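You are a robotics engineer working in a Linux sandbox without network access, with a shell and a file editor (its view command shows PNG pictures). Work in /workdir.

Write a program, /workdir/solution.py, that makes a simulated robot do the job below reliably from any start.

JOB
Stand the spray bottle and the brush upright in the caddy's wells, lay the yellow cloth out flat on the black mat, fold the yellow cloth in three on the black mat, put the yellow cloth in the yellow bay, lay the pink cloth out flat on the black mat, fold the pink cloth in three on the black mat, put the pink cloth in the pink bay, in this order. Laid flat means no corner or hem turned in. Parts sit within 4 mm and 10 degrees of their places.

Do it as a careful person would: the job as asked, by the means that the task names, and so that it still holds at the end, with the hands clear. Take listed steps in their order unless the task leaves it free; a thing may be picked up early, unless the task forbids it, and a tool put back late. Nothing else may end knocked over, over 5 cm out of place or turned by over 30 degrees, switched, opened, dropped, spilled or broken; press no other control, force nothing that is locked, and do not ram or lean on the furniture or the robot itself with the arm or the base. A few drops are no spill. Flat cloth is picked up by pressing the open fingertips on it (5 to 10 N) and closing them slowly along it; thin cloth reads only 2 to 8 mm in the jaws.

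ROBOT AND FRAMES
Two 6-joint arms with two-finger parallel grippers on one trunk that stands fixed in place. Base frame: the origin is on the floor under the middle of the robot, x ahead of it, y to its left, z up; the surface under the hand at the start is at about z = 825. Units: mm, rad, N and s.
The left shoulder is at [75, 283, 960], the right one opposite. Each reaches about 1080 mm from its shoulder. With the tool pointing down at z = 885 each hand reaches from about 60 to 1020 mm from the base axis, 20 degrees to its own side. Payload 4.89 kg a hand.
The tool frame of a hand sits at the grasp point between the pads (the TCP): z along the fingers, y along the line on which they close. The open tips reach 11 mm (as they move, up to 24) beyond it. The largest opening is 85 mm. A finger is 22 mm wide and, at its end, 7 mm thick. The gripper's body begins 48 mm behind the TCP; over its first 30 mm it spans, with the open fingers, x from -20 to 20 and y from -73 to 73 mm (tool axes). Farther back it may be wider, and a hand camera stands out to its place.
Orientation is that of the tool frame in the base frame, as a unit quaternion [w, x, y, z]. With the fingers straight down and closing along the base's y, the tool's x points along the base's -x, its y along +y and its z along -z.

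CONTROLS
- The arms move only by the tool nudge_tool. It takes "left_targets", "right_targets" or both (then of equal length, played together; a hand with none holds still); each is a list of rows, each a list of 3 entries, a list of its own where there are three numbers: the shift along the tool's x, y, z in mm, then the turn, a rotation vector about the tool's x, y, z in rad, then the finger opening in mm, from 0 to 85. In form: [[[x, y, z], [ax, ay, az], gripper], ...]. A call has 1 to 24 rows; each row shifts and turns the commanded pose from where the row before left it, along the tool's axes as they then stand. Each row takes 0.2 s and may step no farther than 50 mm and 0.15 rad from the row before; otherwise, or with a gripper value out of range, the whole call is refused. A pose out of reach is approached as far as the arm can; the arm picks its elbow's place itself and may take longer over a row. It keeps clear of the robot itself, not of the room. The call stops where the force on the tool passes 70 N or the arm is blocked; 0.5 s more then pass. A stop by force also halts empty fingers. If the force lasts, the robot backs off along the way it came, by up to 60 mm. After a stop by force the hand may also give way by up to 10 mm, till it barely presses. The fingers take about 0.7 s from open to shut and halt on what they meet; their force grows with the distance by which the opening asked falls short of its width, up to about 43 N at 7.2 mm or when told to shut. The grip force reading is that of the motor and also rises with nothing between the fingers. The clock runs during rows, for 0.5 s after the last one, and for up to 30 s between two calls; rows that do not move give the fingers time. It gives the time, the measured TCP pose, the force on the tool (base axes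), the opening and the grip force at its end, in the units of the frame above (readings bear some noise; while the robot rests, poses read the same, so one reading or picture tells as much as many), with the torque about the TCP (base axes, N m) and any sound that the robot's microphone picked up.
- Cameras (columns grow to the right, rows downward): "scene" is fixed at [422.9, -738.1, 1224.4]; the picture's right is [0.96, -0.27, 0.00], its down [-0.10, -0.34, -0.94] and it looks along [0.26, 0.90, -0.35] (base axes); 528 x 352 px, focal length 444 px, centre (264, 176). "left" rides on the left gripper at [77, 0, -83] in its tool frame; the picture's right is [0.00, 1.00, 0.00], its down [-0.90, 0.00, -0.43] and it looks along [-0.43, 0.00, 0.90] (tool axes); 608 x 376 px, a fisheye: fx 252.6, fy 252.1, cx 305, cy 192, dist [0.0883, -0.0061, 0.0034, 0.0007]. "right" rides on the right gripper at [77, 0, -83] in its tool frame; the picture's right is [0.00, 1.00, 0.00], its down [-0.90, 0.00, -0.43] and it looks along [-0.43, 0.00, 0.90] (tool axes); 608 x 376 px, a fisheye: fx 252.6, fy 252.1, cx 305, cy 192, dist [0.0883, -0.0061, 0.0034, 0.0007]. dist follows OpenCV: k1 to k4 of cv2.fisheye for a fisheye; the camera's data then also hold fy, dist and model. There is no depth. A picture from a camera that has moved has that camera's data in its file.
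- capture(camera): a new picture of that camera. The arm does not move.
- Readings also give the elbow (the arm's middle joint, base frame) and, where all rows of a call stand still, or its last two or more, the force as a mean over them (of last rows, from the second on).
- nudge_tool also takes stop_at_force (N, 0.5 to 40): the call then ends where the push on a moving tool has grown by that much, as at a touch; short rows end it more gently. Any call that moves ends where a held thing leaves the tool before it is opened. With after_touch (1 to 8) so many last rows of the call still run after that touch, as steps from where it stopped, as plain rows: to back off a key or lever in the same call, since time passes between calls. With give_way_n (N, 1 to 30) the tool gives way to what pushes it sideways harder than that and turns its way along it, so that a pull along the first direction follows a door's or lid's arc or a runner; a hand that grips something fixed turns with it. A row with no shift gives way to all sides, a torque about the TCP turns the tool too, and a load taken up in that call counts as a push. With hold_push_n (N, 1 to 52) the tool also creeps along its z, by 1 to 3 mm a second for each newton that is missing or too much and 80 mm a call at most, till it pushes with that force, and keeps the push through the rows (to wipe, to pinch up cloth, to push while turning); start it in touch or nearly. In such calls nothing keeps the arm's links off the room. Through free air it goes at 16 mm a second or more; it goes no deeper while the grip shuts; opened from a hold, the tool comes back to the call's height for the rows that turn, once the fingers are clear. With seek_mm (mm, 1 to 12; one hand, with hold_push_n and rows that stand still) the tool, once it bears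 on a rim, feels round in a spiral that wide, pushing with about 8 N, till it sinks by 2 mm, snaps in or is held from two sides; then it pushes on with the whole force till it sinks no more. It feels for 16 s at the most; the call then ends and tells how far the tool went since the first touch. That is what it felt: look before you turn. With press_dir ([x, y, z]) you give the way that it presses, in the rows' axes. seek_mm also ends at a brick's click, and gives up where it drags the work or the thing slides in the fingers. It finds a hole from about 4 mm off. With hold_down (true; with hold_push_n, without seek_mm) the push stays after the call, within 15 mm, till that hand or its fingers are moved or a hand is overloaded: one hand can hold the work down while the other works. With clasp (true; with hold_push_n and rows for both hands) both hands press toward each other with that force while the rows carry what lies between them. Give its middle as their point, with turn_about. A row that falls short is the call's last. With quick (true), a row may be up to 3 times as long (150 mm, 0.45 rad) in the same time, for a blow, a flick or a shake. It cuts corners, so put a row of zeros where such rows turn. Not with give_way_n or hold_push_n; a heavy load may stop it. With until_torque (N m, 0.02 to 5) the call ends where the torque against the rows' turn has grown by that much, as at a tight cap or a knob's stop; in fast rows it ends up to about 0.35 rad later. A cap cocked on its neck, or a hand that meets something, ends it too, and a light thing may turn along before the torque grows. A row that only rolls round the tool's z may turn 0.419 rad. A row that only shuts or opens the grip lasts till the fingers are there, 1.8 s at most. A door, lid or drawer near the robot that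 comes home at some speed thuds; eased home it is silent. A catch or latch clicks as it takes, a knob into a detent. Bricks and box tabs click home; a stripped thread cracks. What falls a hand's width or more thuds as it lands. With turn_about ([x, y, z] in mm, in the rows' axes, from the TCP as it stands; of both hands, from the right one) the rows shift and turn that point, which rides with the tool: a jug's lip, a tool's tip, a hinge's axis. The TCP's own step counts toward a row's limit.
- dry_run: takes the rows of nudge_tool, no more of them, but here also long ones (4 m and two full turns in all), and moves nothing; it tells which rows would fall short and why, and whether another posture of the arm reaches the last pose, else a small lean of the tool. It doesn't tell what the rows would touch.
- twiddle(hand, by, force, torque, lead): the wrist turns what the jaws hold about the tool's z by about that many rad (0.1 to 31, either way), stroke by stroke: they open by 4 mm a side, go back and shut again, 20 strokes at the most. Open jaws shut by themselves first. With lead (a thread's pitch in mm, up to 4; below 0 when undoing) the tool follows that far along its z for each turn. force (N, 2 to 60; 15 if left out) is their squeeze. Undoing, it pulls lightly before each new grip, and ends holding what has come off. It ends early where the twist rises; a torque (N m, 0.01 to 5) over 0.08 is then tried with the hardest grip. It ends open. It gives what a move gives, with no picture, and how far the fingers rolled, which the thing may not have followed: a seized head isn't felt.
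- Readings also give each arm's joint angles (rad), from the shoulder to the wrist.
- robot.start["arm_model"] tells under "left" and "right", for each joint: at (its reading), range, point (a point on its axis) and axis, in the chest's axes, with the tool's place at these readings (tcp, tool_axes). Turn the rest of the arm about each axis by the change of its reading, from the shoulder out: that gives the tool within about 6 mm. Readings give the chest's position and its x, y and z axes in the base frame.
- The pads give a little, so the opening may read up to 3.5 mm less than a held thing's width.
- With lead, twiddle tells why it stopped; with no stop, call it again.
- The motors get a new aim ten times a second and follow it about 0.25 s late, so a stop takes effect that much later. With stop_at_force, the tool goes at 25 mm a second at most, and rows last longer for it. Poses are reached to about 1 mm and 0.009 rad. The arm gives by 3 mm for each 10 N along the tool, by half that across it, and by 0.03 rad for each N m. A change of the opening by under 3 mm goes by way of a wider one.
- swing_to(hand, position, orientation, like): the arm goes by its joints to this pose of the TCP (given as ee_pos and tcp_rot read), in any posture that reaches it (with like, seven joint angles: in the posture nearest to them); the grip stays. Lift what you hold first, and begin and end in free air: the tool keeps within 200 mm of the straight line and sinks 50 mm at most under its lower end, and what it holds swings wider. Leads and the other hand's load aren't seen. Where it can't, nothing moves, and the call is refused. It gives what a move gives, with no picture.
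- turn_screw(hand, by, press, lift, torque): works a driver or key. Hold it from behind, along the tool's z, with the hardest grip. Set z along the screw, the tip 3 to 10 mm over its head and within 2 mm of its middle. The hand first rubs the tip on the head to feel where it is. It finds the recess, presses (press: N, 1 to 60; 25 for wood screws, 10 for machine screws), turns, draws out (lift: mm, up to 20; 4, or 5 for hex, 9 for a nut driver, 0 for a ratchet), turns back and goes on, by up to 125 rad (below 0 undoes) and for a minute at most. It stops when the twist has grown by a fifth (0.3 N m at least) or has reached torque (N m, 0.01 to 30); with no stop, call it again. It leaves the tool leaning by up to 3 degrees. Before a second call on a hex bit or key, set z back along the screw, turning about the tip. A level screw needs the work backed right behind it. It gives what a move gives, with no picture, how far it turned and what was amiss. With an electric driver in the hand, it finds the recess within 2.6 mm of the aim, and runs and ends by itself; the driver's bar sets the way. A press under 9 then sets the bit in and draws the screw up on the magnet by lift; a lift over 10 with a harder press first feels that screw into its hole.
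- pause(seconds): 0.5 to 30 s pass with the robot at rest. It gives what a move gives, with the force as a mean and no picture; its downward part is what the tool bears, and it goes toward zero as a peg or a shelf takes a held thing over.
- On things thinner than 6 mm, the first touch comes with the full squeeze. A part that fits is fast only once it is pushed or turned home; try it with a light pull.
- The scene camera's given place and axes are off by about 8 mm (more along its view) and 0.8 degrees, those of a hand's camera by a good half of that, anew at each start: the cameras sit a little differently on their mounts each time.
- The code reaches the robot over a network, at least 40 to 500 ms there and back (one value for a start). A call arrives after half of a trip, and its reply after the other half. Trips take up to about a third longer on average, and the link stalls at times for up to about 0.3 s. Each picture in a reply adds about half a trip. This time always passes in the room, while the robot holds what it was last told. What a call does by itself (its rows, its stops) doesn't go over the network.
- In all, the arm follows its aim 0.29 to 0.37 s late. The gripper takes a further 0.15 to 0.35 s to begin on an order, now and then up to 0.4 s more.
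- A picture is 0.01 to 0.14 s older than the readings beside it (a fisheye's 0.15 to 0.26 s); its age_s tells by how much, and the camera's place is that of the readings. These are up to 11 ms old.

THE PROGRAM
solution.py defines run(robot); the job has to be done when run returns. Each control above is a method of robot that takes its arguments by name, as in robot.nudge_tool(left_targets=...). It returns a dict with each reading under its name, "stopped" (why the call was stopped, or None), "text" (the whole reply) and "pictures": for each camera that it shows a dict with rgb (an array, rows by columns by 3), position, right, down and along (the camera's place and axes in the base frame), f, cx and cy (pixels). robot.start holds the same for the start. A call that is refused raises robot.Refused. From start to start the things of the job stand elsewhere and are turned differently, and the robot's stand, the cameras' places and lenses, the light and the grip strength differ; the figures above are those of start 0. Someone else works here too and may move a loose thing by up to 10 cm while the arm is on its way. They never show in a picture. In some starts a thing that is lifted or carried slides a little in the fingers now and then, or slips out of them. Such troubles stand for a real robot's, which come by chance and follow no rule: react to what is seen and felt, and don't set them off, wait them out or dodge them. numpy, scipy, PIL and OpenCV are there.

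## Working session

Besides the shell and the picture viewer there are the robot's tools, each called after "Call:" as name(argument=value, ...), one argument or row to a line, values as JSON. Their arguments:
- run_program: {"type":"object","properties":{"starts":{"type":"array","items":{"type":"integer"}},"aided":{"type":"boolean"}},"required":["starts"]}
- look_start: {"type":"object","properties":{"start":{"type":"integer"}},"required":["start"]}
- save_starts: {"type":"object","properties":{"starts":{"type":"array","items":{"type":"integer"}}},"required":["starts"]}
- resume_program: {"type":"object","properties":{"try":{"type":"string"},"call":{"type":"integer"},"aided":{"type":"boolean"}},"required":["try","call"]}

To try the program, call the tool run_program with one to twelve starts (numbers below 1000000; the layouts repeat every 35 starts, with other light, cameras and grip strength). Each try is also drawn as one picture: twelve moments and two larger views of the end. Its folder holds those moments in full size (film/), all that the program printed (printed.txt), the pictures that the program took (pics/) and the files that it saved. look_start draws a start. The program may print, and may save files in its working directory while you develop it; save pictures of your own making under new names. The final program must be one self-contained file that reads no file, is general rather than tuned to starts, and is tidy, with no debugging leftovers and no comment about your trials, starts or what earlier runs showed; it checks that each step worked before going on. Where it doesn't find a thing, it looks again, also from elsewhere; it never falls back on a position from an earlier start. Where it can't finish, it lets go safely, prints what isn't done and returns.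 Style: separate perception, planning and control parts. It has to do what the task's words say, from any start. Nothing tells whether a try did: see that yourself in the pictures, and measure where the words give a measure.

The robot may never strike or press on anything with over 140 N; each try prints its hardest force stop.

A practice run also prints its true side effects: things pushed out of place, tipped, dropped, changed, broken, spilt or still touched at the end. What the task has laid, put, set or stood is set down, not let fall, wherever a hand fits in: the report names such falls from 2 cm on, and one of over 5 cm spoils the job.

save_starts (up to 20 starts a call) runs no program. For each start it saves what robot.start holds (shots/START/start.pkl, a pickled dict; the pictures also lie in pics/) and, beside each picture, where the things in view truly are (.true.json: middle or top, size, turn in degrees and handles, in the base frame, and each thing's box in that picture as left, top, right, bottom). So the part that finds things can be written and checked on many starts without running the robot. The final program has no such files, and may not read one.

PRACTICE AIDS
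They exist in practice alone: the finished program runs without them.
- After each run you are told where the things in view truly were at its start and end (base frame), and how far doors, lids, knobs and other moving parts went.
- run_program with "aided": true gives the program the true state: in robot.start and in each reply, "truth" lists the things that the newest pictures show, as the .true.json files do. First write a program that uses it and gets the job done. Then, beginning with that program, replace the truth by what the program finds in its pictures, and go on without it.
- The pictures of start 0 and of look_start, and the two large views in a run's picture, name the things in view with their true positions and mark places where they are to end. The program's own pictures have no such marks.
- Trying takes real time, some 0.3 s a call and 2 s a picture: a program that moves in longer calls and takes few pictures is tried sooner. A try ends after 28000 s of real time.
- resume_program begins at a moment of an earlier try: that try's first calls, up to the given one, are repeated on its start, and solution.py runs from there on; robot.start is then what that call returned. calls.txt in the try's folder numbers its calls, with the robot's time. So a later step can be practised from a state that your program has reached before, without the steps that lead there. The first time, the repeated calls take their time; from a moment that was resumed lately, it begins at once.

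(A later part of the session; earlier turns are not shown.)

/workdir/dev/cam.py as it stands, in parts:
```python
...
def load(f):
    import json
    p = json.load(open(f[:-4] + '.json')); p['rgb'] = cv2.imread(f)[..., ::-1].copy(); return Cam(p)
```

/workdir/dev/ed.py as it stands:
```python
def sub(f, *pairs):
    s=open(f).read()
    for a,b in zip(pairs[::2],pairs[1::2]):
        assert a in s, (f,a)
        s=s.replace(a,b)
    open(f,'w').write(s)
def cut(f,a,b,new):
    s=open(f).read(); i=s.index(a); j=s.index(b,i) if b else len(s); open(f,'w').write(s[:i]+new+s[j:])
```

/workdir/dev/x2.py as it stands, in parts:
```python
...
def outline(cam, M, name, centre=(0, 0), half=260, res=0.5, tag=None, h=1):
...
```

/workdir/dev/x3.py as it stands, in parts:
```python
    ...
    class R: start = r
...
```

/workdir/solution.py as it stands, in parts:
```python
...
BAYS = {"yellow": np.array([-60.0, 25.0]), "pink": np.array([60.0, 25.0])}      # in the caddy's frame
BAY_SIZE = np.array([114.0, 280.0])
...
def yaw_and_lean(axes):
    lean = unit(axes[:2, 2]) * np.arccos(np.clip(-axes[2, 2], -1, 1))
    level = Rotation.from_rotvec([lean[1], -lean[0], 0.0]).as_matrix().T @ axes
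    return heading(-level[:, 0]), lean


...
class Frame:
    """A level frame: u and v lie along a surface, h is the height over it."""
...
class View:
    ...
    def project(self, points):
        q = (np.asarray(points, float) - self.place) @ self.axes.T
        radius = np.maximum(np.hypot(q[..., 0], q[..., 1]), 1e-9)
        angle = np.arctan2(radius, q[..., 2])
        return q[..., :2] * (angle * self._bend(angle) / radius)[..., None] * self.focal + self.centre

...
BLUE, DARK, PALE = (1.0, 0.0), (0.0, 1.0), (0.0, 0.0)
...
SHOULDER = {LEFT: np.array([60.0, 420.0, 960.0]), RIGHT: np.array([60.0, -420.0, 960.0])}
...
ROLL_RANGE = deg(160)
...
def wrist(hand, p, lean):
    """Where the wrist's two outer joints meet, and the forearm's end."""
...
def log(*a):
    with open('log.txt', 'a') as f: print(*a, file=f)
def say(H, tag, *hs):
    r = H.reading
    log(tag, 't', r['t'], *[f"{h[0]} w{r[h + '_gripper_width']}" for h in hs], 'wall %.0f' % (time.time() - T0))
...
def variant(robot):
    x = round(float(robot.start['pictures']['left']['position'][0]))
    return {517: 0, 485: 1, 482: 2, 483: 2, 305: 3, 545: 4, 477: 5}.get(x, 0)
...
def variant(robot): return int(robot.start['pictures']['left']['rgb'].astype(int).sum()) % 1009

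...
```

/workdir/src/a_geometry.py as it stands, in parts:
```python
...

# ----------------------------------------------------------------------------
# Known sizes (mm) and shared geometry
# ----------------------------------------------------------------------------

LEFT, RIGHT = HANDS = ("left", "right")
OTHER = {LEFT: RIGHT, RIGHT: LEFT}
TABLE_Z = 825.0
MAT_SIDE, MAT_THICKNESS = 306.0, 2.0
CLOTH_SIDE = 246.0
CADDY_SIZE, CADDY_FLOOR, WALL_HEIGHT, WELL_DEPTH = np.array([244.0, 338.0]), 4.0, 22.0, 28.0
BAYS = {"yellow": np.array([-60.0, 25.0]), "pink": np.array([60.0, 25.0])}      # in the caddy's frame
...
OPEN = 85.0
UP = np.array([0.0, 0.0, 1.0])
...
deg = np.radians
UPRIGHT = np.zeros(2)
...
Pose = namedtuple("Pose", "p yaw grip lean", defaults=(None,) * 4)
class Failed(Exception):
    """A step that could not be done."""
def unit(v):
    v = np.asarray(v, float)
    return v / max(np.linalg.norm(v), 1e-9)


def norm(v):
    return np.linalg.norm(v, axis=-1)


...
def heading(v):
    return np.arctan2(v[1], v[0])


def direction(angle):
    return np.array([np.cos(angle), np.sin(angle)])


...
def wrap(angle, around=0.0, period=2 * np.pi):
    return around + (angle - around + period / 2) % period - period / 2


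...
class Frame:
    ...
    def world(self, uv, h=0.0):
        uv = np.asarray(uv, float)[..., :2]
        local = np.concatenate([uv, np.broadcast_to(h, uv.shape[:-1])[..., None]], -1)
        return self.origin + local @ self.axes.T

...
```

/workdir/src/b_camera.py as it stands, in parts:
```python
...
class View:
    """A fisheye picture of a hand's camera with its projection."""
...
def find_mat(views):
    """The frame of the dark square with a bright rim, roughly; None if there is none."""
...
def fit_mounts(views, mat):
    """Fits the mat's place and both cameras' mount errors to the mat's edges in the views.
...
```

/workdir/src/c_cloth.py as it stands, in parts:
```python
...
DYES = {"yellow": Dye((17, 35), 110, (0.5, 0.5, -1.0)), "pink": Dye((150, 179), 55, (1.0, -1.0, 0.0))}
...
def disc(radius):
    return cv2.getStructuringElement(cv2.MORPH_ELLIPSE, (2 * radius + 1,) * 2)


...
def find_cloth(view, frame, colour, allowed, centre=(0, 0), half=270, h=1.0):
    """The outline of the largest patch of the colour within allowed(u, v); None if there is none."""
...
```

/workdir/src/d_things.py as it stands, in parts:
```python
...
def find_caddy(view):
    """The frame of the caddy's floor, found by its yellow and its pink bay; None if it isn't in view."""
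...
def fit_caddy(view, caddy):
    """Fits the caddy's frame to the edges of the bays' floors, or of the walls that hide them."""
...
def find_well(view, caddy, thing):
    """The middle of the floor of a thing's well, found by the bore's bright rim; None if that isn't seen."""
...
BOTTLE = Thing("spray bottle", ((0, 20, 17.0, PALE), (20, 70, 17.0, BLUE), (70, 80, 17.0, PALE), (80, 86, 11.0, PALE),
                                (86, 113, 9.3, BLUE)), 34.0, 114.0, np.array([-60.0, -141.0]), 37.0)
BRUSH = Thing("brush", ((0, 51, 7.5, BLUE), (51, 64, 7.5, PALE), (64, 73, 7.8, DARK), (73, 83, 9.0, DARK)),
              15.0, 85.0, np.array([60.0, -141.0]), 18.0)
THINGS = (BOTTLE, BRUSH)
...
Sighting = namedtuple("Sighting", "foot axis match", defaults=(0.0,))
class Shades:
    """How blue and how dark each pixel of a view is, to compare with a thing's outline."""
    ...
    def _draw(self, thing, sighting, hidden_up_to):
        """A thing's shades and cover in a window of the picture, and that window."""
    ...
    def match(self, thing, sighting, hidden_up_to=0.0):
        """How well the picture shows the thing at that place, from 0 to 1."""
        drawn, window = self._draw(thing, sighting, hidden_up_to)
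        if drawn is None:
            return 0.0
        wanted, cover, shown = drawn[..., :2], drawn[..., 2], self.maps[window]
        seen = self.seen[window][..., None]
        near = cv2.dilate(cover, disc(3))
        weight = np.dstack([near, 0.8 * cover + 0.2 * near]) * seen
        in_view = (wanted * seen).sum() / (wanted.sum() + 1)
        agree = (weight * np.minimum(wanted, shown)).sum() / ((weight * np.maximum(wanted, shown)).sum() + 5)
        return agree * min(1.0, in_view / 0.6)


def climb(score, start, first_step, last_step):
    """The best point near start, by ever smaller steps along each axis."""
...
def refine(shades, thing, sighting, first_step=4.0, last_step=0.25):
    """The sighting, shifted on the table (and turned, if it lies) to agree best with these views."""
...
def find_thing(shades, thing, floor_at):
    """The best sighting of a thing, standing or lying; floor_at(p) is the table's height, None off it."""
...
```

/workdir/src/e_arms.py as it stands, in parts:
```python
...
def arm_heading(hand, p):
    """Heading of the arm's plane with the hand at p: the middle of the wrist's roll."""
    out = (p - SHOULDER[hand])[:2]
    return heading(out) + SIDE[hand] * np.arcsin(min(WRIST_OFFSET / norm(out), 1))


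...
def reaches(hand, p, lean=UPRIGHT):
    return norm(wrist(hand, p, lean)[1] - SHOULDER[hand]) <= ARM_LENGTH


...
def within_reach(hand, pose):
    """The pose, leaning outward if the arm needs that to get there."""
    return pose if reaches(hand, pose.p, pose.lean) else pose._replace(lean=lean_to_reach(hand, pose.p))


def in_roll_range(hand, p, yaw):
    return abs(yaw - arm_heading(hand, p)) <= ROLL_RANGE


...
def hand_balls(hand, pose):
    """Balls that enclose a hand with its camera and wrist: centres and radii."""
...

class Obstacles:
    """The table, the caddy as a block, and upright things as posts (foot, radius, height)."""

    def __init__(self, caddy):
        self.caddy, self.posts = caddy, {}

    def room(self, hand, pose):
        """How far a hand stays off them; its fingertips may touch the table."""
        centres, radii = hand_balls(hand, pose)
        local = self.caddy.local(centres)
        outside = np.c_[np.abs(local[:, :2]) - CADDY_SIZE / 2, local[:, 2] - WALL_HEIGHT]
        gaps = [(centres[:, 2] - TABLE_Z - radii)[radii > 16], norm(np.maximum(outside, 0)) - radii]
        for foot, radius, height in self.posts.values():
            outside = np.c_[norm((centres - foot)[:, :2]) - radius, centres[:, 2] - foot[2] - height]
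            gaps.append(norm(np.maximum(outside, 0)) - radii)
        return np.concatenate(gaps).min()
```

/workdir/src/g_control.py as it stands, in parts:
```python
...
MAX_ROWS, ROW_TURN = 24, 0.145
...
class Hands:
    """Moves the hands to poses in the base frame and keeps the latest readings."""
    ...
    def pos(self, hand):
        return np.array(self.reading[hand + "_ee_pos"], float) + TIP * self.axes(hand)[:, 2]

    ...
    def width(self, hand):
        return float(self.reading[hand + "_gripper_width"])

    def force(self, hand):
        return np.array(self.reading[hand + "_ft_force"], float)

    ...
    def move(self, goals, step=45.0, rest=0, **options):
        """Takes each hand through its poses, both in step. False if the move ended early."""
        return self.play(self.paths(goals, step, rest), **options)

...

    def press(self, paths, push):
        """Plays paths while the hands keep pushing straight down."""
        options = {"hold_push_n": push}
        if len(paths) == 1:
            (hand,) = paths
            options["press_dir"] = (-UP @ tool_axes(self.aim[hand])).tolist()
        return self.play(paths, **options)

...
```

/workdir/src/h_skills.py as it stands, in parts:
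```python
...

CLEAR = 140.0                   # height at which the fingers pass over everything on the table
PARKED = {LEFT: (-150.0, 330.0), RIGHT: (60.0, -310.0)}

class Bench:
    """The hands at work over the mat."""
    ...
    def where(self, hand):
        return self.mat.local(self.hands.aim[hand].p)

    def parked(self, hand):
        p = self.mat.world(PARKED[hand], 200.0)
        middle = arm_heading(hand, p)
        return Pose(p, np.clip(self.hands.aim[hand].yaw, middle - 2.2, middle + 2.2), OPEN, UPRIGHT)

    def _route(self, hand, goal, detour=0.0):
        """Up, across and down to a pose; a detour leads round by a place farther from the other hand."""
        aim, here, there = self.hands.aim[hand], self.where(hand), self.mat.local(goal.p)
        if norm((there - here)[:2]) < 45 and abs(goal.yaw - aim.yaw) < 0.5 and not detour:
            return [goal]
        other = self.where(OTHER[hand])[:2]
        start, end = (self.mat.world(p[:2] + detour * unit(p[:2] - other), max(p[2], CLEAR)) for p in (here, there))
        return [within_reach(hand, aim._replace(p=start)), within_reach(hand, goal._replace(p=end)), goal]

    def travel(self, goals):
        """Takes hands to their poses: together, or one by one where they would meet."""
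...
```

View /tmp/a.png

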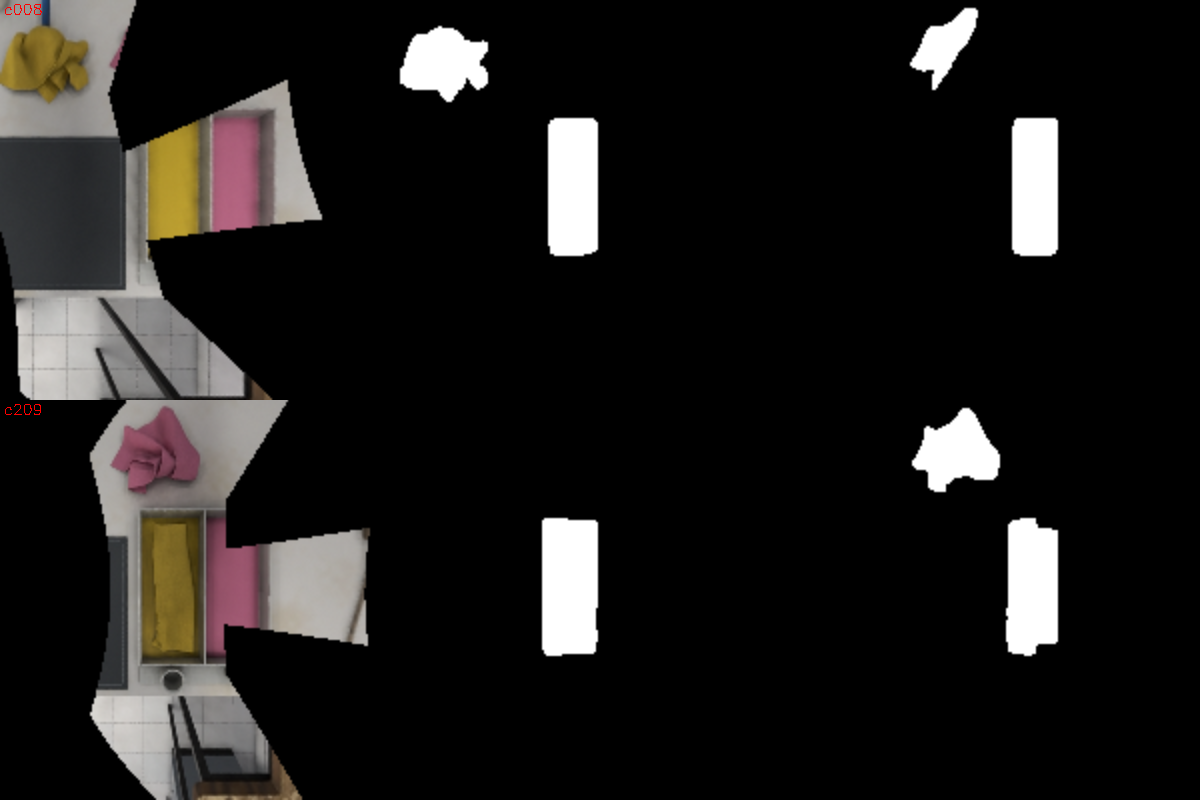

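```bash
cd /workdir && cat dev/build.sh && cd src && mv a_geometry.py 10_geometry.py && mv b_camera.py 20_camera.py && mv c_cloth.py 21_cloth.py && mv d_things.py 22_things.py && mv e_arms.py 30_arms.py && mv f_grips.py 32_grips.py && mv g_control.py 40_control.py && mv h_skills.py 43_cloth_hands.py && mv j_cloth_job.py 52_cloth_job.py && cd .. && cat > dev/b.sh <<'E'
#!/bin/bash
cd /workdir; dev/build.sh src/[0-9]*.py "$@"
E
python3 - <<'E'
import sys; sys.path.insert(0,'/workdir/dev')
from ed import *
S='/workdir/src/'
s=open(S+'43_cloth_hands.py').read(); i=s.index('\n\n# ----------------------------------------------------------------------------\n# Control: handling cloth')
open(S+'41_bench.py','w').write(s[:i]); open(S+'43_cloth_hands.py','w').write(s[i:])
sub(S+'10_geometry.py','4.0, 22.0, 28.0','4.0, 22.0, 24.5',
 'MAT_SIDE, MAT_THICKNESS = 306.0, 2.0\n','MAT_SIDE, MAT_THICKNESS = 306.0, 2.0\nTABLE_EDGE = -165.0             # on the mat\'s two sides toward the robot, from its middle\n')
sub(S+'22_things.py','np.array([-60.0, -141.0]), 37.0','np.array([-60.0, -144.0]), 35.5','np.array([60.0, -141.0]), 18.0','np.array([60.0, -144.0]), 16.5',
"""        in_view = (wanted * seen).sum() / (wanted.sum() + 1)
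        agree = (weight * np.minimum(wanted, shown)).sum() / ((weight * np.maximum(wanted, shown)).sum() + 5)
        return agree * min(1.0, in_view / 0.6)
""","""        both, either = ((weight * join(wanted, shown)).sum((0, 1)) for join in (np.minimum, np.maximum))
        amount = (wanted * seen).sum((0, 1))
        worst = (both / (either + 1))[amount > 0.2 * amount.max()].min(initial=1.0)
        in_view = amount.sum() / (wanted.sum() + 1)
        return (both.sum() / (either.sum() + 5) * worst) ** 0.5 * min(1.0, in_view / 0.6)

    def strike_off(self, thing, sighting):
        \"\"\"Leaves out the pixels of a thing that is known, so that it isn't taken for another.\"\"\"
        drawn, window = self._draw(thing, sighting, 0.0)
        if drawn is not None:
            self.seen[window] &= cv2.dilate(drawn[..., 2], disc(2)) < 0.3
""")
cut(S+'30_arms.py','class Obstacles:',None,'''class Obstacles:
    """The table, the caddy as a block, and other things as posts: by name, rows of x, y, top and radius."""

    def __init__(self, caddy):
        self.caddy, self.posts = caddy, {}

    def note(self, thing, sighting):
        self.posts[thing.name] = np.array([np.r_[centre[:2], centre[2] + radius, radius] for centre, radius in
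                                           zip(*thing_balls(thing, sighting.foot, sighting.axis))])

    def room(self, hand, pose, without=None):
        """How far a hand stays off them; its fingertips may touch the table."""
        centres, radii = hand_balls(hand, pose)
        return min((centres[:, 2] - TABLE_Z - radii)[radii > 16].min(), self.room_for(centres, radii, without))

    def room_for(self, centres, radii, without=None):
        local = self.caddy.local(centres)
        outside = np.c_[np.abs(local[:, :2]) - CADDY_SIZE / 2, local[:, 2] - WELL_DEPTH]
        gaps = [room_among(posts, centres, radii) for name, posts in self.posts.items() if name != without]
        return min([(norm(np.maximum(outside, 0)) - radii).min()] + gaps)


def room_among(posts, centres, radii):
    aside = norm(centres[:, None, :2] - posts[:, :2]) - posts[:, 3]
    above = centres[:, 2:] - posts[:, 2]
    return (np.hypot(np.maximum(aside, 0), np.maximum(above, 0)) - radii[:, None]).min(initial=np.inf)


def thing_balls(thing, foot, axis):
    radius = max(part[2] for part in thing.parts)
    along = np.linspace(radius, thing.length - radius, 5)
    return foot + along[:, None] * axis, np.full(5, radius)
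''')
E
cat > src/31_holds.py <<'E'


# ----------------------------------------------------------------------------
# Planning: how the left hand holds the bottle and the brush
# ----------------------------------------------------------------------------

# A hold on a standing thing: the fingertips' height on it, the fingers' angle to it (below 0 with the
# camera on the upper side), and the opening that the hand comes with.
Hold = namedtuple("Hold", "height tilt opening")
HOLDS = {BOTTLE.name: [Hold(48.0, deg(tilt), 70.0) for tilt in (0, -20, -30)],
         BRUSH.name: [Hold(36.0, deg(tilt), 50.0) for tilt in (-30, -36, -42)]}
RIGHTING_TILT = deg(45)
CLEAR = 140.0                   # height at which the fingers pass over everything on the table
YAWS = deg(np.arange(-360, 361, 10.0))


def holding_pose(hold, foot, yaw):
    """The hand's pose with that hold on a thing that stands on foot."""
    lean = hold.tilt * direction(yaw)
    return Pose(foot + np.r_[8 * lean, hold.height], yaw, hold.opening, lean)


def raised(pose, by):
    return pose._replace(p=pose.p + by * UP)


class HoldPlanner:
    """Chooses holds and headings that the left arm reaches, with the most room round the hand."""

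    def __init__(self, obstacles):
        self.obstacles = obstacles

    def _room(self, thing, pose):
        """The room round a pose and over it, as far as that matters; None if it is out of reach."""
        if all(in_roll_range(LEFT, p.p, p.yaw) and reaches(LEFT, p.p, p.lean) for p in (pose, raised(pose, 60.0))):
            return min(self.obstacles.room(LEFT, pose, thing.name), 18.0)
        return None

    def _best_yaw(self, thing, hold, foot, liking):
        options = [(self._room(thing, holding_pose(hold, foot, yaw)), yaw) for yaw in YAWS]
        options = [(room + liking(yaw), yaw) for room, yaw in options if room is not None and room > 0]
        return max(options, default=(None, None))[1]

    def placing(self, thing, foot, holds):
        """The first of these holds, with its yaw, in which the thing can be stood on a place."""
        for hold in holds:
            yaw = self._best_yaw(thing, hold, foot, lambda yaw: -2 * abs(yaw - arm_heading(LEFT, foot)))
            if yaw is not None:
                return hold, yaw
        raise Failed(f"the {thing.name}'s place is out of reach")

    def picking(self, thing, hold, foot, later_yaw, heaps):
        """The yaw at which to take a standing thing, with the fingers off the heaps of cloth."""
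        def liking(yaw):
            cloth = room_among(heaps, *hand_balls(LEFT, holding_pose(hold, foot, yaw)))
            return 0.5 * min(cloth, 10.0) - 1.5 * abs(yaw - later_yaw)
        yaw = self._best_yaw(thing, hold, foot, liking)
        if yaw is None:
            raise Failed(f"the {thing.name} stands out of reach")
        return yaw

    def righting(self, thing, sighting):
        """The pose in which to take a lying thing, and the hold that this is once it is stood up."""
        hold = Hold(0.45 * thing.length, RIGHTING_TILT, thing.width + 26.0)
        over_tips = thing.width / 2 - 9.5
        p = sighting.foot + (hold.height - over_tips) * sighting.axis - over_tips * UP
        yaw = wrap(heading(sighting.axis), arm_heading(LEFT, p))
        pose = Pose(p, yaw, hold.opening, -RIGHTING_TILT * sighting.axis[:2])
        if not reaches(LEFT, p, pose.lean) or self.obstacles.room(LEFT, pose, thing.name) < -4:
            raise Failed(f"the {thing.name} lies where the hand can't stand it up")
        return pose, hold

    def carrying(self, thing, hold, start, end, heaps):
        """The lowest clear way that keeps a thing upright from one foot and yaw to another."""
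        steps = np.linspace(0, 1, int(norm(end[0] - start[0]) / 25 + abs(end[1] - start[1]) / ROW_TURN / 2) + 2)
        for lift in (50.0, 70.0, 100.0, 135.0):
            feet = [np.r_[start[0][:2] * (1 - t) + end[0][:2] * t, TABLE_Z + lift] for t in steps]
            poses = [holding_pose(hold, foot, start[1] * (1 - t) + end[1] * t) for foot, t in zip(feet, steps)]
            loads = [thing_balls(thing, foot, UP) for foot in feet]
            if min([self.obstacles.room(LEFT, pose, thing.name) for pose in poses[1:-1]]
                   + [self.obstacles.room_for(*load, thing.name) for load in loads]
                   + [room_among(heaps, *load) for load in loads]) > 8.0:
                break
        return [pose._replace(grip=0.0) for pose in poses]
E
cat > src/42_thing_hand.py <<'E'


# ----------------------------------------------------------------------------
# Control: handling the bottle and the brush
# ----------------------------------------------------------------------------

class ThingHand(Bench):
    """The left hand as it takes a thing, carries it and stands it down."""

    def has(self, thing):
        return thing.width - 4.5 < self.hands.width(LEFT) < thing.width + 4.5

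    def over(self, pose):
        """Goes to where the hand looks down on a pose from above everything."""
        self.travel({LEFT: within_reach(LEFT, pose._replace(p=np.r_[pose.p[:2], self.mat.origin[2] + CLEAR]))})

    def reach_down(self, pose):
        """Lowers the open hand to a pose. False if it met something on the way."""
        self.hands.move({LEFT: [pose._replace(p=np.r_[pose.p[:2], self.hands.aim[LEFT].p[2]])]})
        return self.hands.move({LEFT: pose}, step=6.0, stop_at_force=6.0)

    def shut_on(self, thing):
        opening = self.hands.aim[LEFT].grip
        self.hands.move({LEFT: [Pose(grip=w) for w in np.linspace(opening, thing.width - 8, 6)] + [Pose(grip=0.0)]}, rest=2)
        say(self.hands, ' shut', LEFT)
        return self.has(thing)

    def carry(self, thing, poses):
        """Goes through poses. False if the thing has left the fingers."""
        self.hands.move({LEFT: poses}, step=30.0)
        say(self.hands, ' carried', LEFT)
        return self.has(thing)

    def lower(self, seated, from_height):
        """Lowers the load to a touch on its way to a pose; tells how high over that the hand ended."""
        self.hands.move({LEFT: raised(seated, from_height)}, step=15.0, rest=2)
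        miss = self.hands.pos(LEFT) - raised(seated, from_height).p
        self.hands.aim[LEFT] = self.hands.aim[LEFT]._replace(p=self.hands.pos(LEFT))
        log('   miss', miss.round(1))
        self.hands.move({LEFT: [raised(seated, from_height - 2), raised(seated, -5.0)]}, step=2.2, stop_at_force=3.0)
        log('   lowered', (self.hands.pos(LEFT) - seated.p).round(1), self.hands.force(LEFT), self.hands.reading['stopped'])
        return (self.hands.pos(LEFT) - seated.p)[2]

    def insert(self, thing, seated):
        """Stands the load in a well, feeling for the bore if it lands on the rim. True if it is in."""
        if self.lower(seated, WELL_DEPTH + 15.0) > WELL_DEPTH / 2 and self.has(thing):
            self.hands.press({LEFT: [self.hands.aim[LEFT]] * 4}, 8.0, seek_mm=5.0)
            log('   seek', (self.hands.pos(LEFT) - seated.p).round(1), self.hands.force(LEFT), self.hands.reading['text'].split('chest axes')[-1][50:], self.hands.reading['stopped'])
        return (self.hands.pos(LEFT) - seated.p)[2] < WELL_DEPTH / 2

    def let_go(self, thing, opening):
        """Eases off the push, opens the fingers and rises clear."""
        hands = self.hands
        eased = Pose(hands.pos(LEFT) + 0.3 * UP)
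        hands.move({LEFT: [eased] + [Pose(grip=w) for w in np.linspace(thing.width - 4, opening, 6)]}, rest=2)
        self.rise()

    def rise(self):
        aim = self.hands.aim[LEFT]
        self.hands.move({LEFT: within_reach(LEFT, raised(aim, max(CLEAR - self.where(LEFT)[2], 0.0)))}, step=20.0)
E
cat > src/50_scene.py <<'E'


# ----------------------------------------------------------------------------
# The job: getting to know the table
# ----------------------------------------------------------------------------

# Each hand's poses (place, height, heading on the mat) for pictures that measure its camera's mount.
MOUNT_VIEWS = ((LEFT, (-40, 60), 206, 90), (LEFT, (0, -50), 125, -75), (RIGHT, (60, 0), 206, 15), (RIGHT, (-50, 0), 125, 165))


class Scene:
    """The mat and the caddy, and what the hands have to keep clear of."""

    def __init__(self, hands):
        self.hands = hands
        self.mat = self._measure_mat()
        self.bench = Bench(hands, self.mat)
        self.obstacles = Obstacles(None)
        self.wells = {}

    def _measure_mat(self):
        hands = self.hands
        views = [View(hands.robot.start["pictures"][h], h, hands.width(h)) for h in HANDS]
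        for shift in ((0, 0), (60, 80), (60, -160), (-120, 80)):
            if any(shift):
                hands.move({h: Pose(hands.aim[h].p + np.r_[shift, 0]) for h in HANDS})
                views = [hands.look(h) for h in HANDS]
            mat = find_mat(views)
            if mat is None:
                continue
            bench = Bench(hands, mat)
            for hand, place, height, turn in MOUNT_VIEWS:
                bench.alone(hand, Pose(mat.world(place, height), mat.yaw + deg(turn), OPEN, UPRIGHT))
                views.append(hands.look(hand))
            mat, mounts, scatter = fit_mounts(views, mat)
            log("CAL", mat.origin.round(2).tolist(), ",", round(float(np.degrees(mat.yaw)), 3), ",", [mounts[h].round(5).tolist() for h in HANDS], "#", scatter); say(hands, "cal")
            if scatter < 1.0:
                hands.mount_error = mounts
                return mat
        raise Failed("the mat was not found")

    def floor_at(self, p):
        """The height of the mat or the table under a point; None beyond the table's near edges."""
        place = self.mat.local(p)[:2]
        if place.min() < TABLE_EDGE - 10 or place.max() > 520:
            return None
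        return self.mat.origin[2] if np.abs(place).max() < MAT_SIDE / 2 else TABLE_Z

    def measure_caddy(self):
        """Looks down on the caddy, which stands loose, and notes where it and its wells now are."""
        known = self.obstacles.caddy
        places = [self.mat.world(place) for place in ((300, 0), (300, 140), (200, -60), (380, 20))]
        for place in ([known.world((17, -30))] if known else []) + places:
            pose = Pose(np.r_[place[:2], self.mat.origin[2] + 231], self.mat.yaw, OPEN, UPRIGHT)
            self.bench.alone(RIGHT, within_reach(RIGHT, pose))
            view = self.hands.look(RIGHT)
            caddy = (known and fit_caddy(view, known)) or find_caddy(view)
            if caddy:
                log('CADDY', caddy.origin.round(1), round(np.degrees(caddy.yaw), 2))
                self.obstacles.caddy = caddy
                return view
        raise Failed("the caddy was not found")
E
cat > src/51_things_job.py <<'E'


# ----------------------------------------------------------------------------
# The job: the bottle and the brush into their wells
# ----------------------------------------------------------------------------

GOOD_MATCH, MOST_TRIES = 0.55, 7
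# Where the left hand stands to look for them, and the way it looks.
LOOKOUTS = (((-90, 300), U), ((-90, 140), U), ((-90, 400), U), ((60, 300), U), ((-60, -20), U), ((0, 230), V),
            ((120, 100), U), ((0, 380), -V), ((100, -40), U))
SPARE_PLACE = np.array([20.0, 20.0])


class ThingsJob:
    def __init__(self, scene):
        self.scene, self.hands, self.mat, self.obstacles = scene, scene.hands, scene.mat, scene.obstacles
        self.work, self.planner = ThingHand(scene.hands, scene.mat), HoldPlanner(scene.obstacles)
        self.sightings, self.heaps = {}, np.zeros((0, 4))

    # Looking

    def _note(self, thing, sighting):
        self.sightings[thing.name] = sighting
        self.obstacles.note(thing, sighting)

    def _spot(self, view):
        """Notes the things that a view shows; gives their sightings by name."""
        shades, seen = Shades(view), {}
        for thing in THINGS:
            sighting = find_thing(shades, thing, self.scene.floor_at)
            if sighting and sighting.match > GOOD_MATCH:
                seen[thing.name] = sighting
                self._note(thing, sighting)
                shades.strike_off(thing, sighting)
            log('   spot', thing.name, sighting and (sighting.foot.round(1), sighting.axis.round(2), round(sighting.match, 2)))
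        return seen

    def _note_heaps(self, view):
        outlines = [find_cloth(view, self.mat, colour, lambda u, v: v > MAT_SIDE / 2 + 50 * (u > 150), (60, 300), h=12.0)
                    for colour in DYES]
        rims = [self.mat.world(outline.points[::12])[:, :2] for outline in outlines if outline]
        if rims:
            self.heaps = np.array([(x, y, TABLE_Z + 45, 2.0) for x, y in np.concatenate(rims)])

    def _search(self, thing):
        """Looks for a thing from one place after another, till it and all others are found."""
        found = None
        for k, (place, look) in enumerate(LOOKOUTS):
            pose = Pose(self.mat.world(place, 240.0), self.mat.yaw + heading(look), OPEN, UPRIGHT)
            self.work.alone(LEFT, within_reach(LEFT, pose))
            view = self.hands.look(LEFT)
            if k == 0:
                self._note_heaps(view)
            found = self._spot(view).get(thing.name, found)
            if found and (len(self.sightings) == len(THINGS) or k >= 2):
                return found
        raise Failed(f"the {thing.name} was not found")

    def _still_there(self, thing, sighting, shades):
        """The sighting made exact with one more picture; None if that shows the thing gone from there."""
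        shades.append(Shades(self.hands.look(LEFT)))
        near = refine(shades[-1:], thing, sighting, 2.0, 0.5)
        log('   near', near.foot.round(1), round(near.match, 2))
        if near.match < 0.45 or norm(near.foot - sighting.foot) > 8:
            return None
        return refine(shades, thing, near, 1.0, 0.125)

    def _lean_in_well(self, thing, view):
        """How far a thing leans in its well; None if it isn't there."""
        shades, foot = Shades(view), self.obstacles.caddy.world(thing.well)
        tilt, match = climb(lambda x: shades.match(thing, Sighting(foot, unit(np.r_[x, 100.0])), WELL_DEPTH + 8),
                            (0.0, 0.0), 4.0, 0.5)
        log('   inwell', thing.name, tilt, round(match, 2))
        return np.arctan(norm(tilt) / 100) if match > 0.45 else None

    # Doing

    def stand_in_well(self, thing):
        for _ in range(MOST_TRIES):
            view = self.scene.measure_caddy()
            caddy, lean = self.obstacles.caddy, self._lean_in_well(thing, view)
            if lean is not None and lean < deg(7):
                self._note(thing, Sighting(caddy.world(thing.well), UP))
                return
            well = find_well(view, caddy, thing)
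            well = caddy.world(thing.well) if well is None else well
            sighting = self._search(thing) if lean is None else Sighting(well, UP)
            if sighting.axis[2] < 0.5:
                self._stand_up(thing, sighting)
            else:
                self._move_to_well(thing, sighting, well)
        raise Failed(f"the {thing.name} could not be stood in its well")

    def _take(self, thing, sighting, pose_for):
        """Grips a thing, looking again over it and beside it. Gives its last sighting; None if it has none."""
        work, shades = self.work, []
        work.over(pose_for(sighting))
        sighting = self._still_there(thing, sighting, shades)
        if sighting is None:
            return None
        pose = pose_for(sighting)
        arrived = work.reach_down(pose)
        sighting = self._still_there(thing, sighting, shades) if arrived else None
        if sighting and norm(pose_for(sighting).p - pose.p) < 5 and work.shut_on(thing):
            return sighting
        work.let_go(thing, pose.grip)
        return None

    def _move_to_well(self, thing, sighting, well):
        work, planner = self.work, self.planner
        hold, end_yaw = planner.placing(thing, well, HOLDS[thing.name])
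        yaw = planner.picking(thing, hold, sighting.foot, end_yaw, self.heaps)
        log('PICK', thing.name, sighting.foot.round(1), np.degrees([hold.tilt, yaw, end_yaw]).round())
        sighting = self._take(thing, sighting, lambda seen: holding_pose(hold, seen.foot, yaw))
        if sighting is None:
            return
        ahead = (holding_pose(hold, sighting.foot, yaw).p - self.hands.pos(LEFT))[:2] @ direction(yaw)
        log('   ahead %.1f' % ahead, sighting.foot.round(1))
        well = well - np.r_[ahead * direction(end_yaw), 0.0]
        if DEBUG_drop(self, thing, hold, sighting, yaw): return
        if work.carry(thing, planner.carrying(thing, hold, (sighting.foot, yaw), (well, end_yaw), self.heaps)):
            if not work.insert(thing, holding_pose(hold, well, end_yaw)._replace(grip=0.0)) and work.has(thing):
                self._stand_aside(thing, hold, well, end_yaw)
        work.let_go(thing, thing.width + 22)

    def _stand_aside(self, thing, hold, foot, yaw):
        """Takes the held thing to a free place on the mat and lowers it there."""
        spare = self.mat.world(SPARE_PLACE)
        end_yaw = self.planner.placing(thing, spare, [hold])[1]
        if self.work.carry(thing, self.planner.carrying(thing, hold, (foot, yaw), (spare, end_yaw), self.heaps)):
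            self.work.lower(holding_pose(hold, spare, end_yaw)._replace(grip=0.0), 25.0)

    def _stand_up(self, thing, sighting):
        """Takes a thing that lies, turns it upright and stands it on the mat."""
        log('RIGHTING', thing.name, sighting.foot.round(), sighting.axis.round(2))
        if self._take(thing, sighting, lambda seen: self.planner.righting(thing, seen)[0]):
            aim, hold = self.hands.aim[LEFT], self.planner.righting(thing, sighting)[1]
            lifted = raised(aim, 130.0)
            upright = lifted._replace(lean=hold.tilt * direction(aim.yaw))
            if self.work.carry(thing, [lifted, upright]):
                self._stand_aside(thing, hold, upright.p - hold.height * UP, aim.yaw)
            self.work.let_go(thing, hold.opening)
E
python3 - <<'E'
import sys; sys.path.insert(0,'/workdir/dev')
from ed import *
S='/workdir/src/'
sub(S+'41_bench.py','CLEAR = 140.0                   # height at which the fingers pass over everything on the table\n','',
'''    def _route(self''','''    def alone(self, hand, goal):
        """Takes one hand to a pose and the other out of its way."""
        self.travel({hand: goal, OTHER[hand]: self.parked(OTHER[hand])})

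    def _route(self''')
sub(S+'40_control.py','''    def press(self, paths, push):
        """Plays paths while the hands keep pushing straight down."""
        options = {"hold_push_n": push}
''','''    def press(self, paths, push, **options):
        """Plays paths while the hands keep pushing straight down."""
        options["hold_push_n"] = push
''')
E
cat > dev/e11.py <<'E'
_drop = set()
def DEBUG_drop(J, thing, hold, sighting, yaw):
    if thing.name not in _drop: return False
    _drop.discard(thing.name); rng = np.random.default_rng(VAR)
    spot = J.mat.world(rng.uniform(-40, 60, 2)); y = rng.uniform(-2, 1.2)
    poses = J.planner.carrying(thing, hold, (sighting.foot, yaw), (spot, y), J.heaps)
    J.hands.move({LEFT: poses}, step=30.)
    a = J.hands.aim[LEFT]
    J.hands.move({LEFT: [a._replace(p=a.p + J.mat.along(np.array([20., 10.])) * k, grip=60.) for k in (1, 2, 3, 4, 5)]})
    log('DROPPED', thing.name); J.work.rise(); return True
def run(robot):
    global VAR
    VAR = variant(robot)
    if VAR % 3 == 0: _drop.add(THINGS[VAR // 3 % 2].name)
    H = Hands(robot)
    try:
        S = Scene(H); J = ThingsJob(S)
        for thing in THINGS:
            J.stand_in_well(thing); say(H, 'DONE ' + thing.name)
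    except Failed as e: log('FAILED', e)
    say(H, 'end')
E
dev/b.sh dev/{dbg,e11}.py; python3 -m pyflakes solution.py 2>&1 | head
```

```text
#!/bin/bash
# build.sh files... : experiment build
cd /workdir; cat "$@" > solution.py 2>/dev/null; python3 -m py_compile solution.py && date
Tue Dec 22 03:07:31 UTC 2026
python3.13: No module named pyflakes
```

```bash
cd /workdir && python3 - <<'E'
import sys; sys.path.insert(0,'/workdir/dev')
from ed import *
S='/workdir/src/'
sub(S+'31_holds.py','''        over_tips = thing.width / 2 - 9.5
        p = sighting.foot + (hold.height - over_tips) * sighting.axis - over_tips * UP
        yaw = wrap(heading(sighting.axis), arm_heading(LEFT, p))
        pose = Pose(p, yaw, hold.opening, -RIGHTING_TILT * sighting.axis[:2])
''','''        p = sighting.foot + hold.height * sighting.axis + (9.5 - thing.width / 2) * UP
        middle = arm_heading(LEFT, p)
        yaw = middle + np.clip(wrap(heading(sighting.axis) - middle), -ROLL_RANGE, ROLL_RANGE)
        pose = Pose(p, yaw, hold.opening, -RIGHTING_TILT * direction(yaw))
''')
E
cat > dev/fake.py <<'E'
"""Runs solution.py against a kinematic stand-in, with pictures redrawn from a flat drawing, to catch plain bugs."""
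import sys, pickle, os, glob, json
exec(open('/workdir/solution.py').read())
class Fake:
    class Refused(Exception): pass
    def __init__(s, start, states):
        s.start = pickle.load(open('/workdir/shots/%d/start.pkl' % start, 'rb')); s.r = {k: v for k, v in s.start.items() if k != 'pictures'}
        s.p = {h: np.array(s.r[h + '_ee_pos'], float) for h in HANDS}; s.R = {h: Rotation.from_quat([0, 1, 0, 0]).as_matrix() for h in HANDS}
        T = {t['name']: t for c in ('scene', 'left', 'right') for t in json.load(open(f'/workdir/shots/{start}/pics/000_{c}.true.json'))['things']}
        s.r['stopped'] = None; s.r['text'] = ''; s.calls = 0; s.states = states; s.M = Frame(T['black mat']['top'], deg(-45)); s.C = Frame(s.M.world((302, 27.6), 2), deg(-45))
        s.things = {th.name: [np.r_[T[n]['centre'][:2], 825.], UP.copy()] for th, n in ((BOTTLE, 'screen spray bottle'), (BRUSH, 'dusting brush'))}; s.held = None
        s.pinkat = s.M.local(T['pink cloth']['centre'])[:2]; s.worst = 99
        s.start = dict(s.start); s.start['pictures'] = {h: s.capture(h, s.start)['pictures'][h] for h in HANDS}
    def floor(s, p):
        for th in THINGS:
            if norm((s.C.world(th.well) - p)[:2]) < 2.5: return 829.
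            if norm((s.C.world(th.well) - p)[:2]) < 25: return 853.5
        return 827. if np.abs(s.M.local(p)[:2]).max() < 153 else 825.
    def nudge_tool(s, **k):
        s.calls += 1; n = None; s.r['stopped'] = None
        for h in HANDS:
            rows = k.get(h + '_targets')
            if not rows: continue
            assert len(rows) <= 24 and n in (None, len(rows)); n = len(rows)
            for d, t, g in rows:
                assert norm(d) <= 50 and norm(t) <= 0.15 and 0 <= g <= 85, (d, t, g)
                s.p[h] = s.p[h] + s.R[h] @ d; s.R[h] = s.R[h] @ Rotation.from_rotvec(t).as_matrix()
                y, l = yaw_and_lean(s.R[h])
                tip = s.p[h] + 24 * s.R[h][:, 2]; st = norm(wrist(h, tip, l)[1] - SHOULDER[h])
                if st > 800: log('  !! REACH', h, s.M.local(tip).round(), round(st))
                if k.get('stop_at_force') and len([1 for x in HANDS if k.get(x + '_targets')]) == 2 and norm(s.p[LEFT] - s.p[RIGHT]) > 200: break
                for th in THINGS:
                    f, a = s.things[th.name]
                    if h == LEFT and s.held and s.held[0] is th:
                        f, a = s.things[th.name] = [s.p[h] + s.R[h] @ s.held[1], s.R[h] @ s.held[2]]
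                        if g > th.width:
                            s.held = None
                            if f[2] > s.floor(f) + 15: s.things[th.name] = [np.r_[f[:2], s.floor(f) + th.width / 2], np.r_[direction(f[0]), 0]]
                            else: s.things[th.name] = [np.r_[f[:2], s.floor(f)], UP.copy()]
                        elif k.get('stop_at_force') and f[2] < s.floor(f): s.r['stopped'] = 'as much as was asked'
                    elif h == LEFT and g < th.width and norm(np.cross(tip - f, a)) < 12 and 10 < (tip - f) @ a < th.length:
                        f = f - s.R[h][:, 1] * ((f - tip) @ s.R[h][:, 1]); s.held = (th, s.R[h].T @ (f - s.p[h]), s.R[h].T @ a)
                    else:
                        c, r = hand_balls(h, Pose(tip, y, g, l)); tc, tr = thing_balls(th, f, a)
                        gap = (norm(c[:, None] - tc) - r[:, None] - tr).min()
                        if gap < -3 and norm(np.cross(tip - f, a)) > 15: log('  !! HIT', h, th.name, round(gap), s.M.local(tip).round())
                if s.r['stopped']: break
            x, y, z, w = Rotation.from_matrix(s.R[h]).as_quat()
            s.r[h + '_ee_pos'] = s.p[h].round(1).tolist(); s.r[h + '_tcp_rot'] = [w, x, y, z]
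            s.r[h + '_gripper_width'] = s.held[0].width - 2 if s.held and h == LEFT else max(g, 2.5 if 'STRIP' not in open('log.txt').read().split('CLOTH')[-1] else 5.0)
        s.r['t'] += 0.2 * n + 0.5
        return dict(s.r)
    def pause(s, seconds): return dict(s.r)
    def capture(s, camera, start=None):
        h = camera; pic = dict(s.start['pictures'][h]); R = s.R[h]
        pic.update(position=s.p[h] + R @ [77, 0, -83], right=R @ [0, 1, 0], down=R @ unit([-0.9, 0, -0.43]), along=R @ unit([-0.43, 0, 0.9]))
        v = View(pic, h, 85); px = np.stack(np.meshgrid(np.arange(608), np.arange(376)), -1)
        ray = v.ray(px); on = lambda F, hh: F.local(v.place + ray * (F.origin[2] + hh - v.place[2]) / ray[..., 2:])[..., :2]
        q = on(s.M, 0); img = np.full((376, 608, 3), 200, np.uint8); img[(np.abs(q) < 153).all(-1)] = 55
        RGB = {'yellow': (190, 150, 30), 'pink': (190, 90, 130)}
        c0, c1, c2 = on(s.C, 0), on(s.C, 22), on(s.C, 24.5)
        for name, b in BAYS.items(): img[(np.abs(c0 - b) < BAY_SIZE / 2).all(-1) & (np.abs(c1 - b) < BAY_SIZE / 2).all(-1)] = RGB[name]
        for th in THINGS: img[norm(c2 - th.well) < th.bore / 2] = 110
        for name, poly in s.states(s).items():
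            top = np.zeros((2400, 2400), np.uint8); cv2.fillPoly(top, [np.int32(np.array(poly, float) * 2 + 1000)], 1)
            i = np.clip(q * 2 + 1000, 0, 2399).astype(int); img[top[i[..., 1], i[..., 0]] > 0] = RGB[name] if s.M.local(s.C.origin)[0] - 122 > np.mean(poly, 0)[0] or np.mean(poly, 0)[1] > 200 else np.array(RGB[name]) * 1.15
        for th in sorted(THINGS, key=lambda th: -norm(s.things[th.name][0] - v.place)):
            f, a = s.things[th.name]; ac = unit(np.cross(a, [.6, 0, .8])); ring = direction(np.arange(0, 6.28, .2)).T @ np.array([ac, np.cross(a, ac)])
            for lo, hi, r, sh in sorted(th.parts, key=lambda p: -abs((p[0] + p[1]) / 2 - (v.place - f) @ a)):
                pts = v.project(np.concatenate([f + e * a + r * ring for e in (lo, hi)]))
                cv2.fillConvexPoly(img, cv2.convexHull(np.int32(pts * 16)), {BLUE: (40, 80, 160), DARK: (35, 35, 35), PALE: (190, 190, 190)}[sh], cv2.LINE_AA, 4)
        pic['rgb'] = cv2.GaussianBlur(img, (0, 0), 0.7); return {'pictures': {h: pic}}
def states(s):
    parts = (open('log.txt').read() if os.path.exists('log.txt') else '').split('CLOTH')[1:] + ['', '']
    def one(t, heap, bay):
        if ' over' in t: return np.array([(-41, -123), (41, -123), (41, 123), (-41, 123)]) + (302, 27.6) + BAYS[bay]
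        if t.count(' flipped') == 2: return [(-41, -123), (41, -123), (41, 123), (-41, 123)]
        if t.count(' flipped') == 1: return np.array([(-41, -123), (123, -123), (123, 123), (-41, 123)]) * (-1 if 'SIDE 1' in t else 1, 1)
        if t.count('taut') > 2 and t.count('SLIDE') > 1: return [(-123, -123), (123, -123), (123, 123), (-123, 123)]
        if t.count('taut') > 1: return [(-123, -123), (100, -123), (123, -100), (123, 123), (-123, 123)]
        if 'taut' in t: return [(-140, 110), (0, -40), (140, 110)] if 'LANE [0. 1.]' in t else [(-140, -110), (140, -110), (0, 40)]
        if 'trailed' in t: return [(-10, 275), (-72, 90), (0, 0), (70, 80), (60, 130)]
        return heap
    heap = np.array([(-103, 268), (-50, 235), (50, 235), (70, 330), (-75, 320)])
    return {'yellow': one(parts[0], heap, 'yellow'), 'pink': one(parts[1], heap - (0, 290) + s.pinkat, 'pink')}
if __name__ == '__main__':
    d = '/tmp/f%s' % sys.argv[1]; os.makedirs(d, exist_ok=True); os.chdir(d); os.system('rm -f *; touch log.txt')
    f = Fake(int(sys.argv[1]), states)
    if len(sys.argv) > 2: variant = lambda r: int(sys.argv[2])
    run(f); print(sys.argv[1:], 'calls', f.calls, 't', round(f.r['t']), [(f.C.local(p).round(1)) for p, a in f.things.values()], [l.strip() for l in open('log.txt') if '!!' in l or 'FAIL' in l][:4])
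E
dev/b.sh dev/{dbg,e11}.py; time python3 dev/fake.py 0 1; cat /tmp/f0/log.txt
```

```text
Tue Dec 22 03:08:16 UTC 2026
['0', '1'] calls 29 t 84 [array([ -59.3, -143.9,    0. ]), array([  60. , -143.8,    0. ])] []
CAL [541.02, 42.1, 827.0] , -44.99 , [[-0.06641, -0.0599, -0.00563, 0.00013, 0.00047, -0.00047], [-0.18031, 0.38649, 0.18769, 0.00097, 0.00052, 0.0001]] # 0.10923884429632227
cal t 14.600000000000001 wall 9
   caddyfit grow -0.08 {'p-10': (-0.1, 52), 'p0-1': (-0.0, 20), 'p01': (0.0, 20), 'p10': (-0.2, 53), 'y-10': (-0.0, 53), 'y0-1': (0.1, 20), 'y01': (-0.0, 20), 'y10': (0.1, 53)}
CADDY [ 774. -152.  829.] -45.03
   inwell spray bottle [0. 0.] 0.0
   wellfit spray bottle [ -59.71 -144.03   17.64] 36
   spot spray bottle (array([612.8, 279.4, 825. ]), array([0., 0., 1.]), np.float32(0.88))
   spot brush (array([747.9, 352.2, 825. ]), array([0., 0., 1.]), np.float32(0.85))
PICK spray bottle [612.8 279.4 825. ] [  0. -40. -40.]
   near [612.8 279.4 825. ] 0.92
   near [612.5 279.3 825. ] 0.97
 shut t 30.4 l w32.0 wall 16
   ahead 0.0 [612.5 279.3 825. ]
 carried t 35.3 l w32.0 wall 16
   miss [-0. -0.  0.]
   lowered [-0.  -0.  -0.8] [ 0.5 -0.5  0.9] as much as was asked
   caddyfit grow -0.13 {'p-10': (-0.1, 52), 'p0-1': (0.1, 20), 'p01': (0.1, 20), 'p10': (-0.3, 53), 'y-10': (-0.0, 53), 'y0-1': (0.2, 20), 'y01': (0.1, 20), 'y10': (0.2, 53)}
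CADDY [ 774.  -151.9  829. ] -45.03
   inwell spray bottle [ 1.  -0.5] 0.82
DONE spray bottle t 48.6 wall 17
   caddyfit grow -0.14 {'p-10': (-0.1, 52), 'p0-1': (0.1, 20), 'p01': (0.1, 20), 'p10': (-0.3, 53), 'y-10': (-0.0, 53), 'y0-1': (0.1, 20), 'y01': (0.1, 20), 'y10': (0.2, 53)}
CADDY [ 774.  -151.9  829. ] -45.03
   inwell brush [0. 0.] 0.0
   wellfit brush [  60.37 -143.89    8.15] 36
   spot spray bottle (array([713.2, 358.6, 825. ]), array([0., 0., 1.]), np.float32(0.23))
   spot brush (array([747.9, 352.2, 825. ]), array([0., 0., 1.]), np.float32(0.85))
PICK brush [747.9 352.2 825. ] [-30. 100. 100.]
   near [748.9 351.7 825. ] 0.93
   near [749.1 351.8 825. ] 0.97
 shut t 63.60000000000001 l w13.0 wall 22
   ahead -0.0 [749.1 351.8 825. ]
 carried t 70.4 l w13.0 wall 22
   miss [0. 0. 0.]
   lowered [-0.1 -0.1 -0.7] [ 0.5 -0.5  0.9] as much as was asked
   caddyfit grow -0.14 {'p-10': (-0.1, 52), 'p0-1': (0.1, 20), 'p01': (0.1, 20), 'p10': (-0.4, 53), 'y-10': (-0.0, 53), 'y0-1': (0.1, 20), 'y01': (0.1, 20), 'y10': (0.2, 53)}
CADDY [ 774.  -151.9  829. ] -45.03
   inwell brush [0. 1.] 0.67
DONE brush t 84.5 wall 23
end t 84.5 wall 23
real	0m24.970s
user	0m25.279s
sys	0m1.157s
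```

```bash
cd /workdir && export OMP_NUM_THREADS=1 OPENBLAS_NUM_THREADS=1; printf '%s\n' "11 1" "28 0" "32 3" "24 1" "6 6" "18 9" | xargs -P2 -L1 python3 dev/fake.py 2>&1 | tail -20; grep -h 'PICK\|RIGHTING\|DROP' /tmp/f{11,28,32,24,6,18}/log.txt
```

```text
['11', '1'] calls 29 t 89 [array([ -60.3, -143.7,    0. ]), array([  59.8, -144. ,    0. ])] []
['28', '0'] calls 18 t 55 [array([-258.2,  -30.9,   15. ]), array([-432.1,  218.5,   -4. ])] ["FAILED the spray bottle lies where the hand can't stand it up"]
['24', '1'] calls 31 t 89 [array([ -59.3, -143.9,    0. ]), array([  60.1, -144. ,    0. ])] []
['32', '3'] calls 50 t 140 [array([ -59.5, -143.9,    0. ]), array([  59.9, -143.7,    0. ])] []
['6', '6'] calls 51 t 141 [array([ -59.8, -144. ,    0. ]), array([  60. , -144.1,    0. ])] []
['18', '9'] calls 53 t 158 [array([ -59.4, -143.9,    0. ]), array([-274. ,   -5.4,    5.5])] ['!! REACH left [144.  36.  84.] 810', 'FAILED the brush could not be stood in its well']
PICK spray bottle [637.5 266.5 825. ] [-20.  70.  70.]
PICK brush [775.  317.2 825. ] [-42. 110. 110.]
PICK spray bottle [708.9 247.3 825. ] [-20.  80.  80.]
DROPPED spray bottle
RIGHTING spray bottle [640.   9. 844.] [ 0.97 -0.24  0.  ]
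PICK spray bottle [647.6 244.8 825. ] [  0. -70. -40.]
PICK brush [668.9 199.1 825. ] [-30.  60. 100.]
DROPPED brush
RIGHTING brush [528.  46. 834.] [0.69 0.73 0.  ]
PICK brush [576.9  39.2 827. ] [-30. 100. 100.]
PICK spray bottle [867.2 408.1 825. ] [  0. -40. -40.]
PICK brush [668.9 341.4 825. ] [-30. 140. 100.]
PICK spray bottle [649.  225.9 825. ] [  0.   0. -40.]
DROPPED spray bottle
RIGHTING spray bottle [568.  20. 844.] [-0.91  0.41  0.  ]
PICK spray bottle [568.7  43.3 827. ] [  0. -40. -40.]
PICK brush [602.5 289.8 825. ] [-30. 100. 100.]
PICK spray bottle [658.5 217.2 825. ] [  0. -40. -40.]
PICK brush [689.2 164.1 825. ] [-30.  80. 100.]
DROPPED brush
RIGHTING brush [537. -13. 834.] [1.   0.07 0.  ]
PICK brush [579.8  24.6 827. ] [-30. 100. 100.]
PICK brush [579.8  24.6 827. ] [-30. 100. 100.]
PICK brush [579.8  24.6 827. ] [-30. 100. 100.]
PICK brush [579.8  24.6 827. ] [-30. 100. 100.]
PICK brush [579.8  24.6 827. ] [-30. 100. 100.]
```

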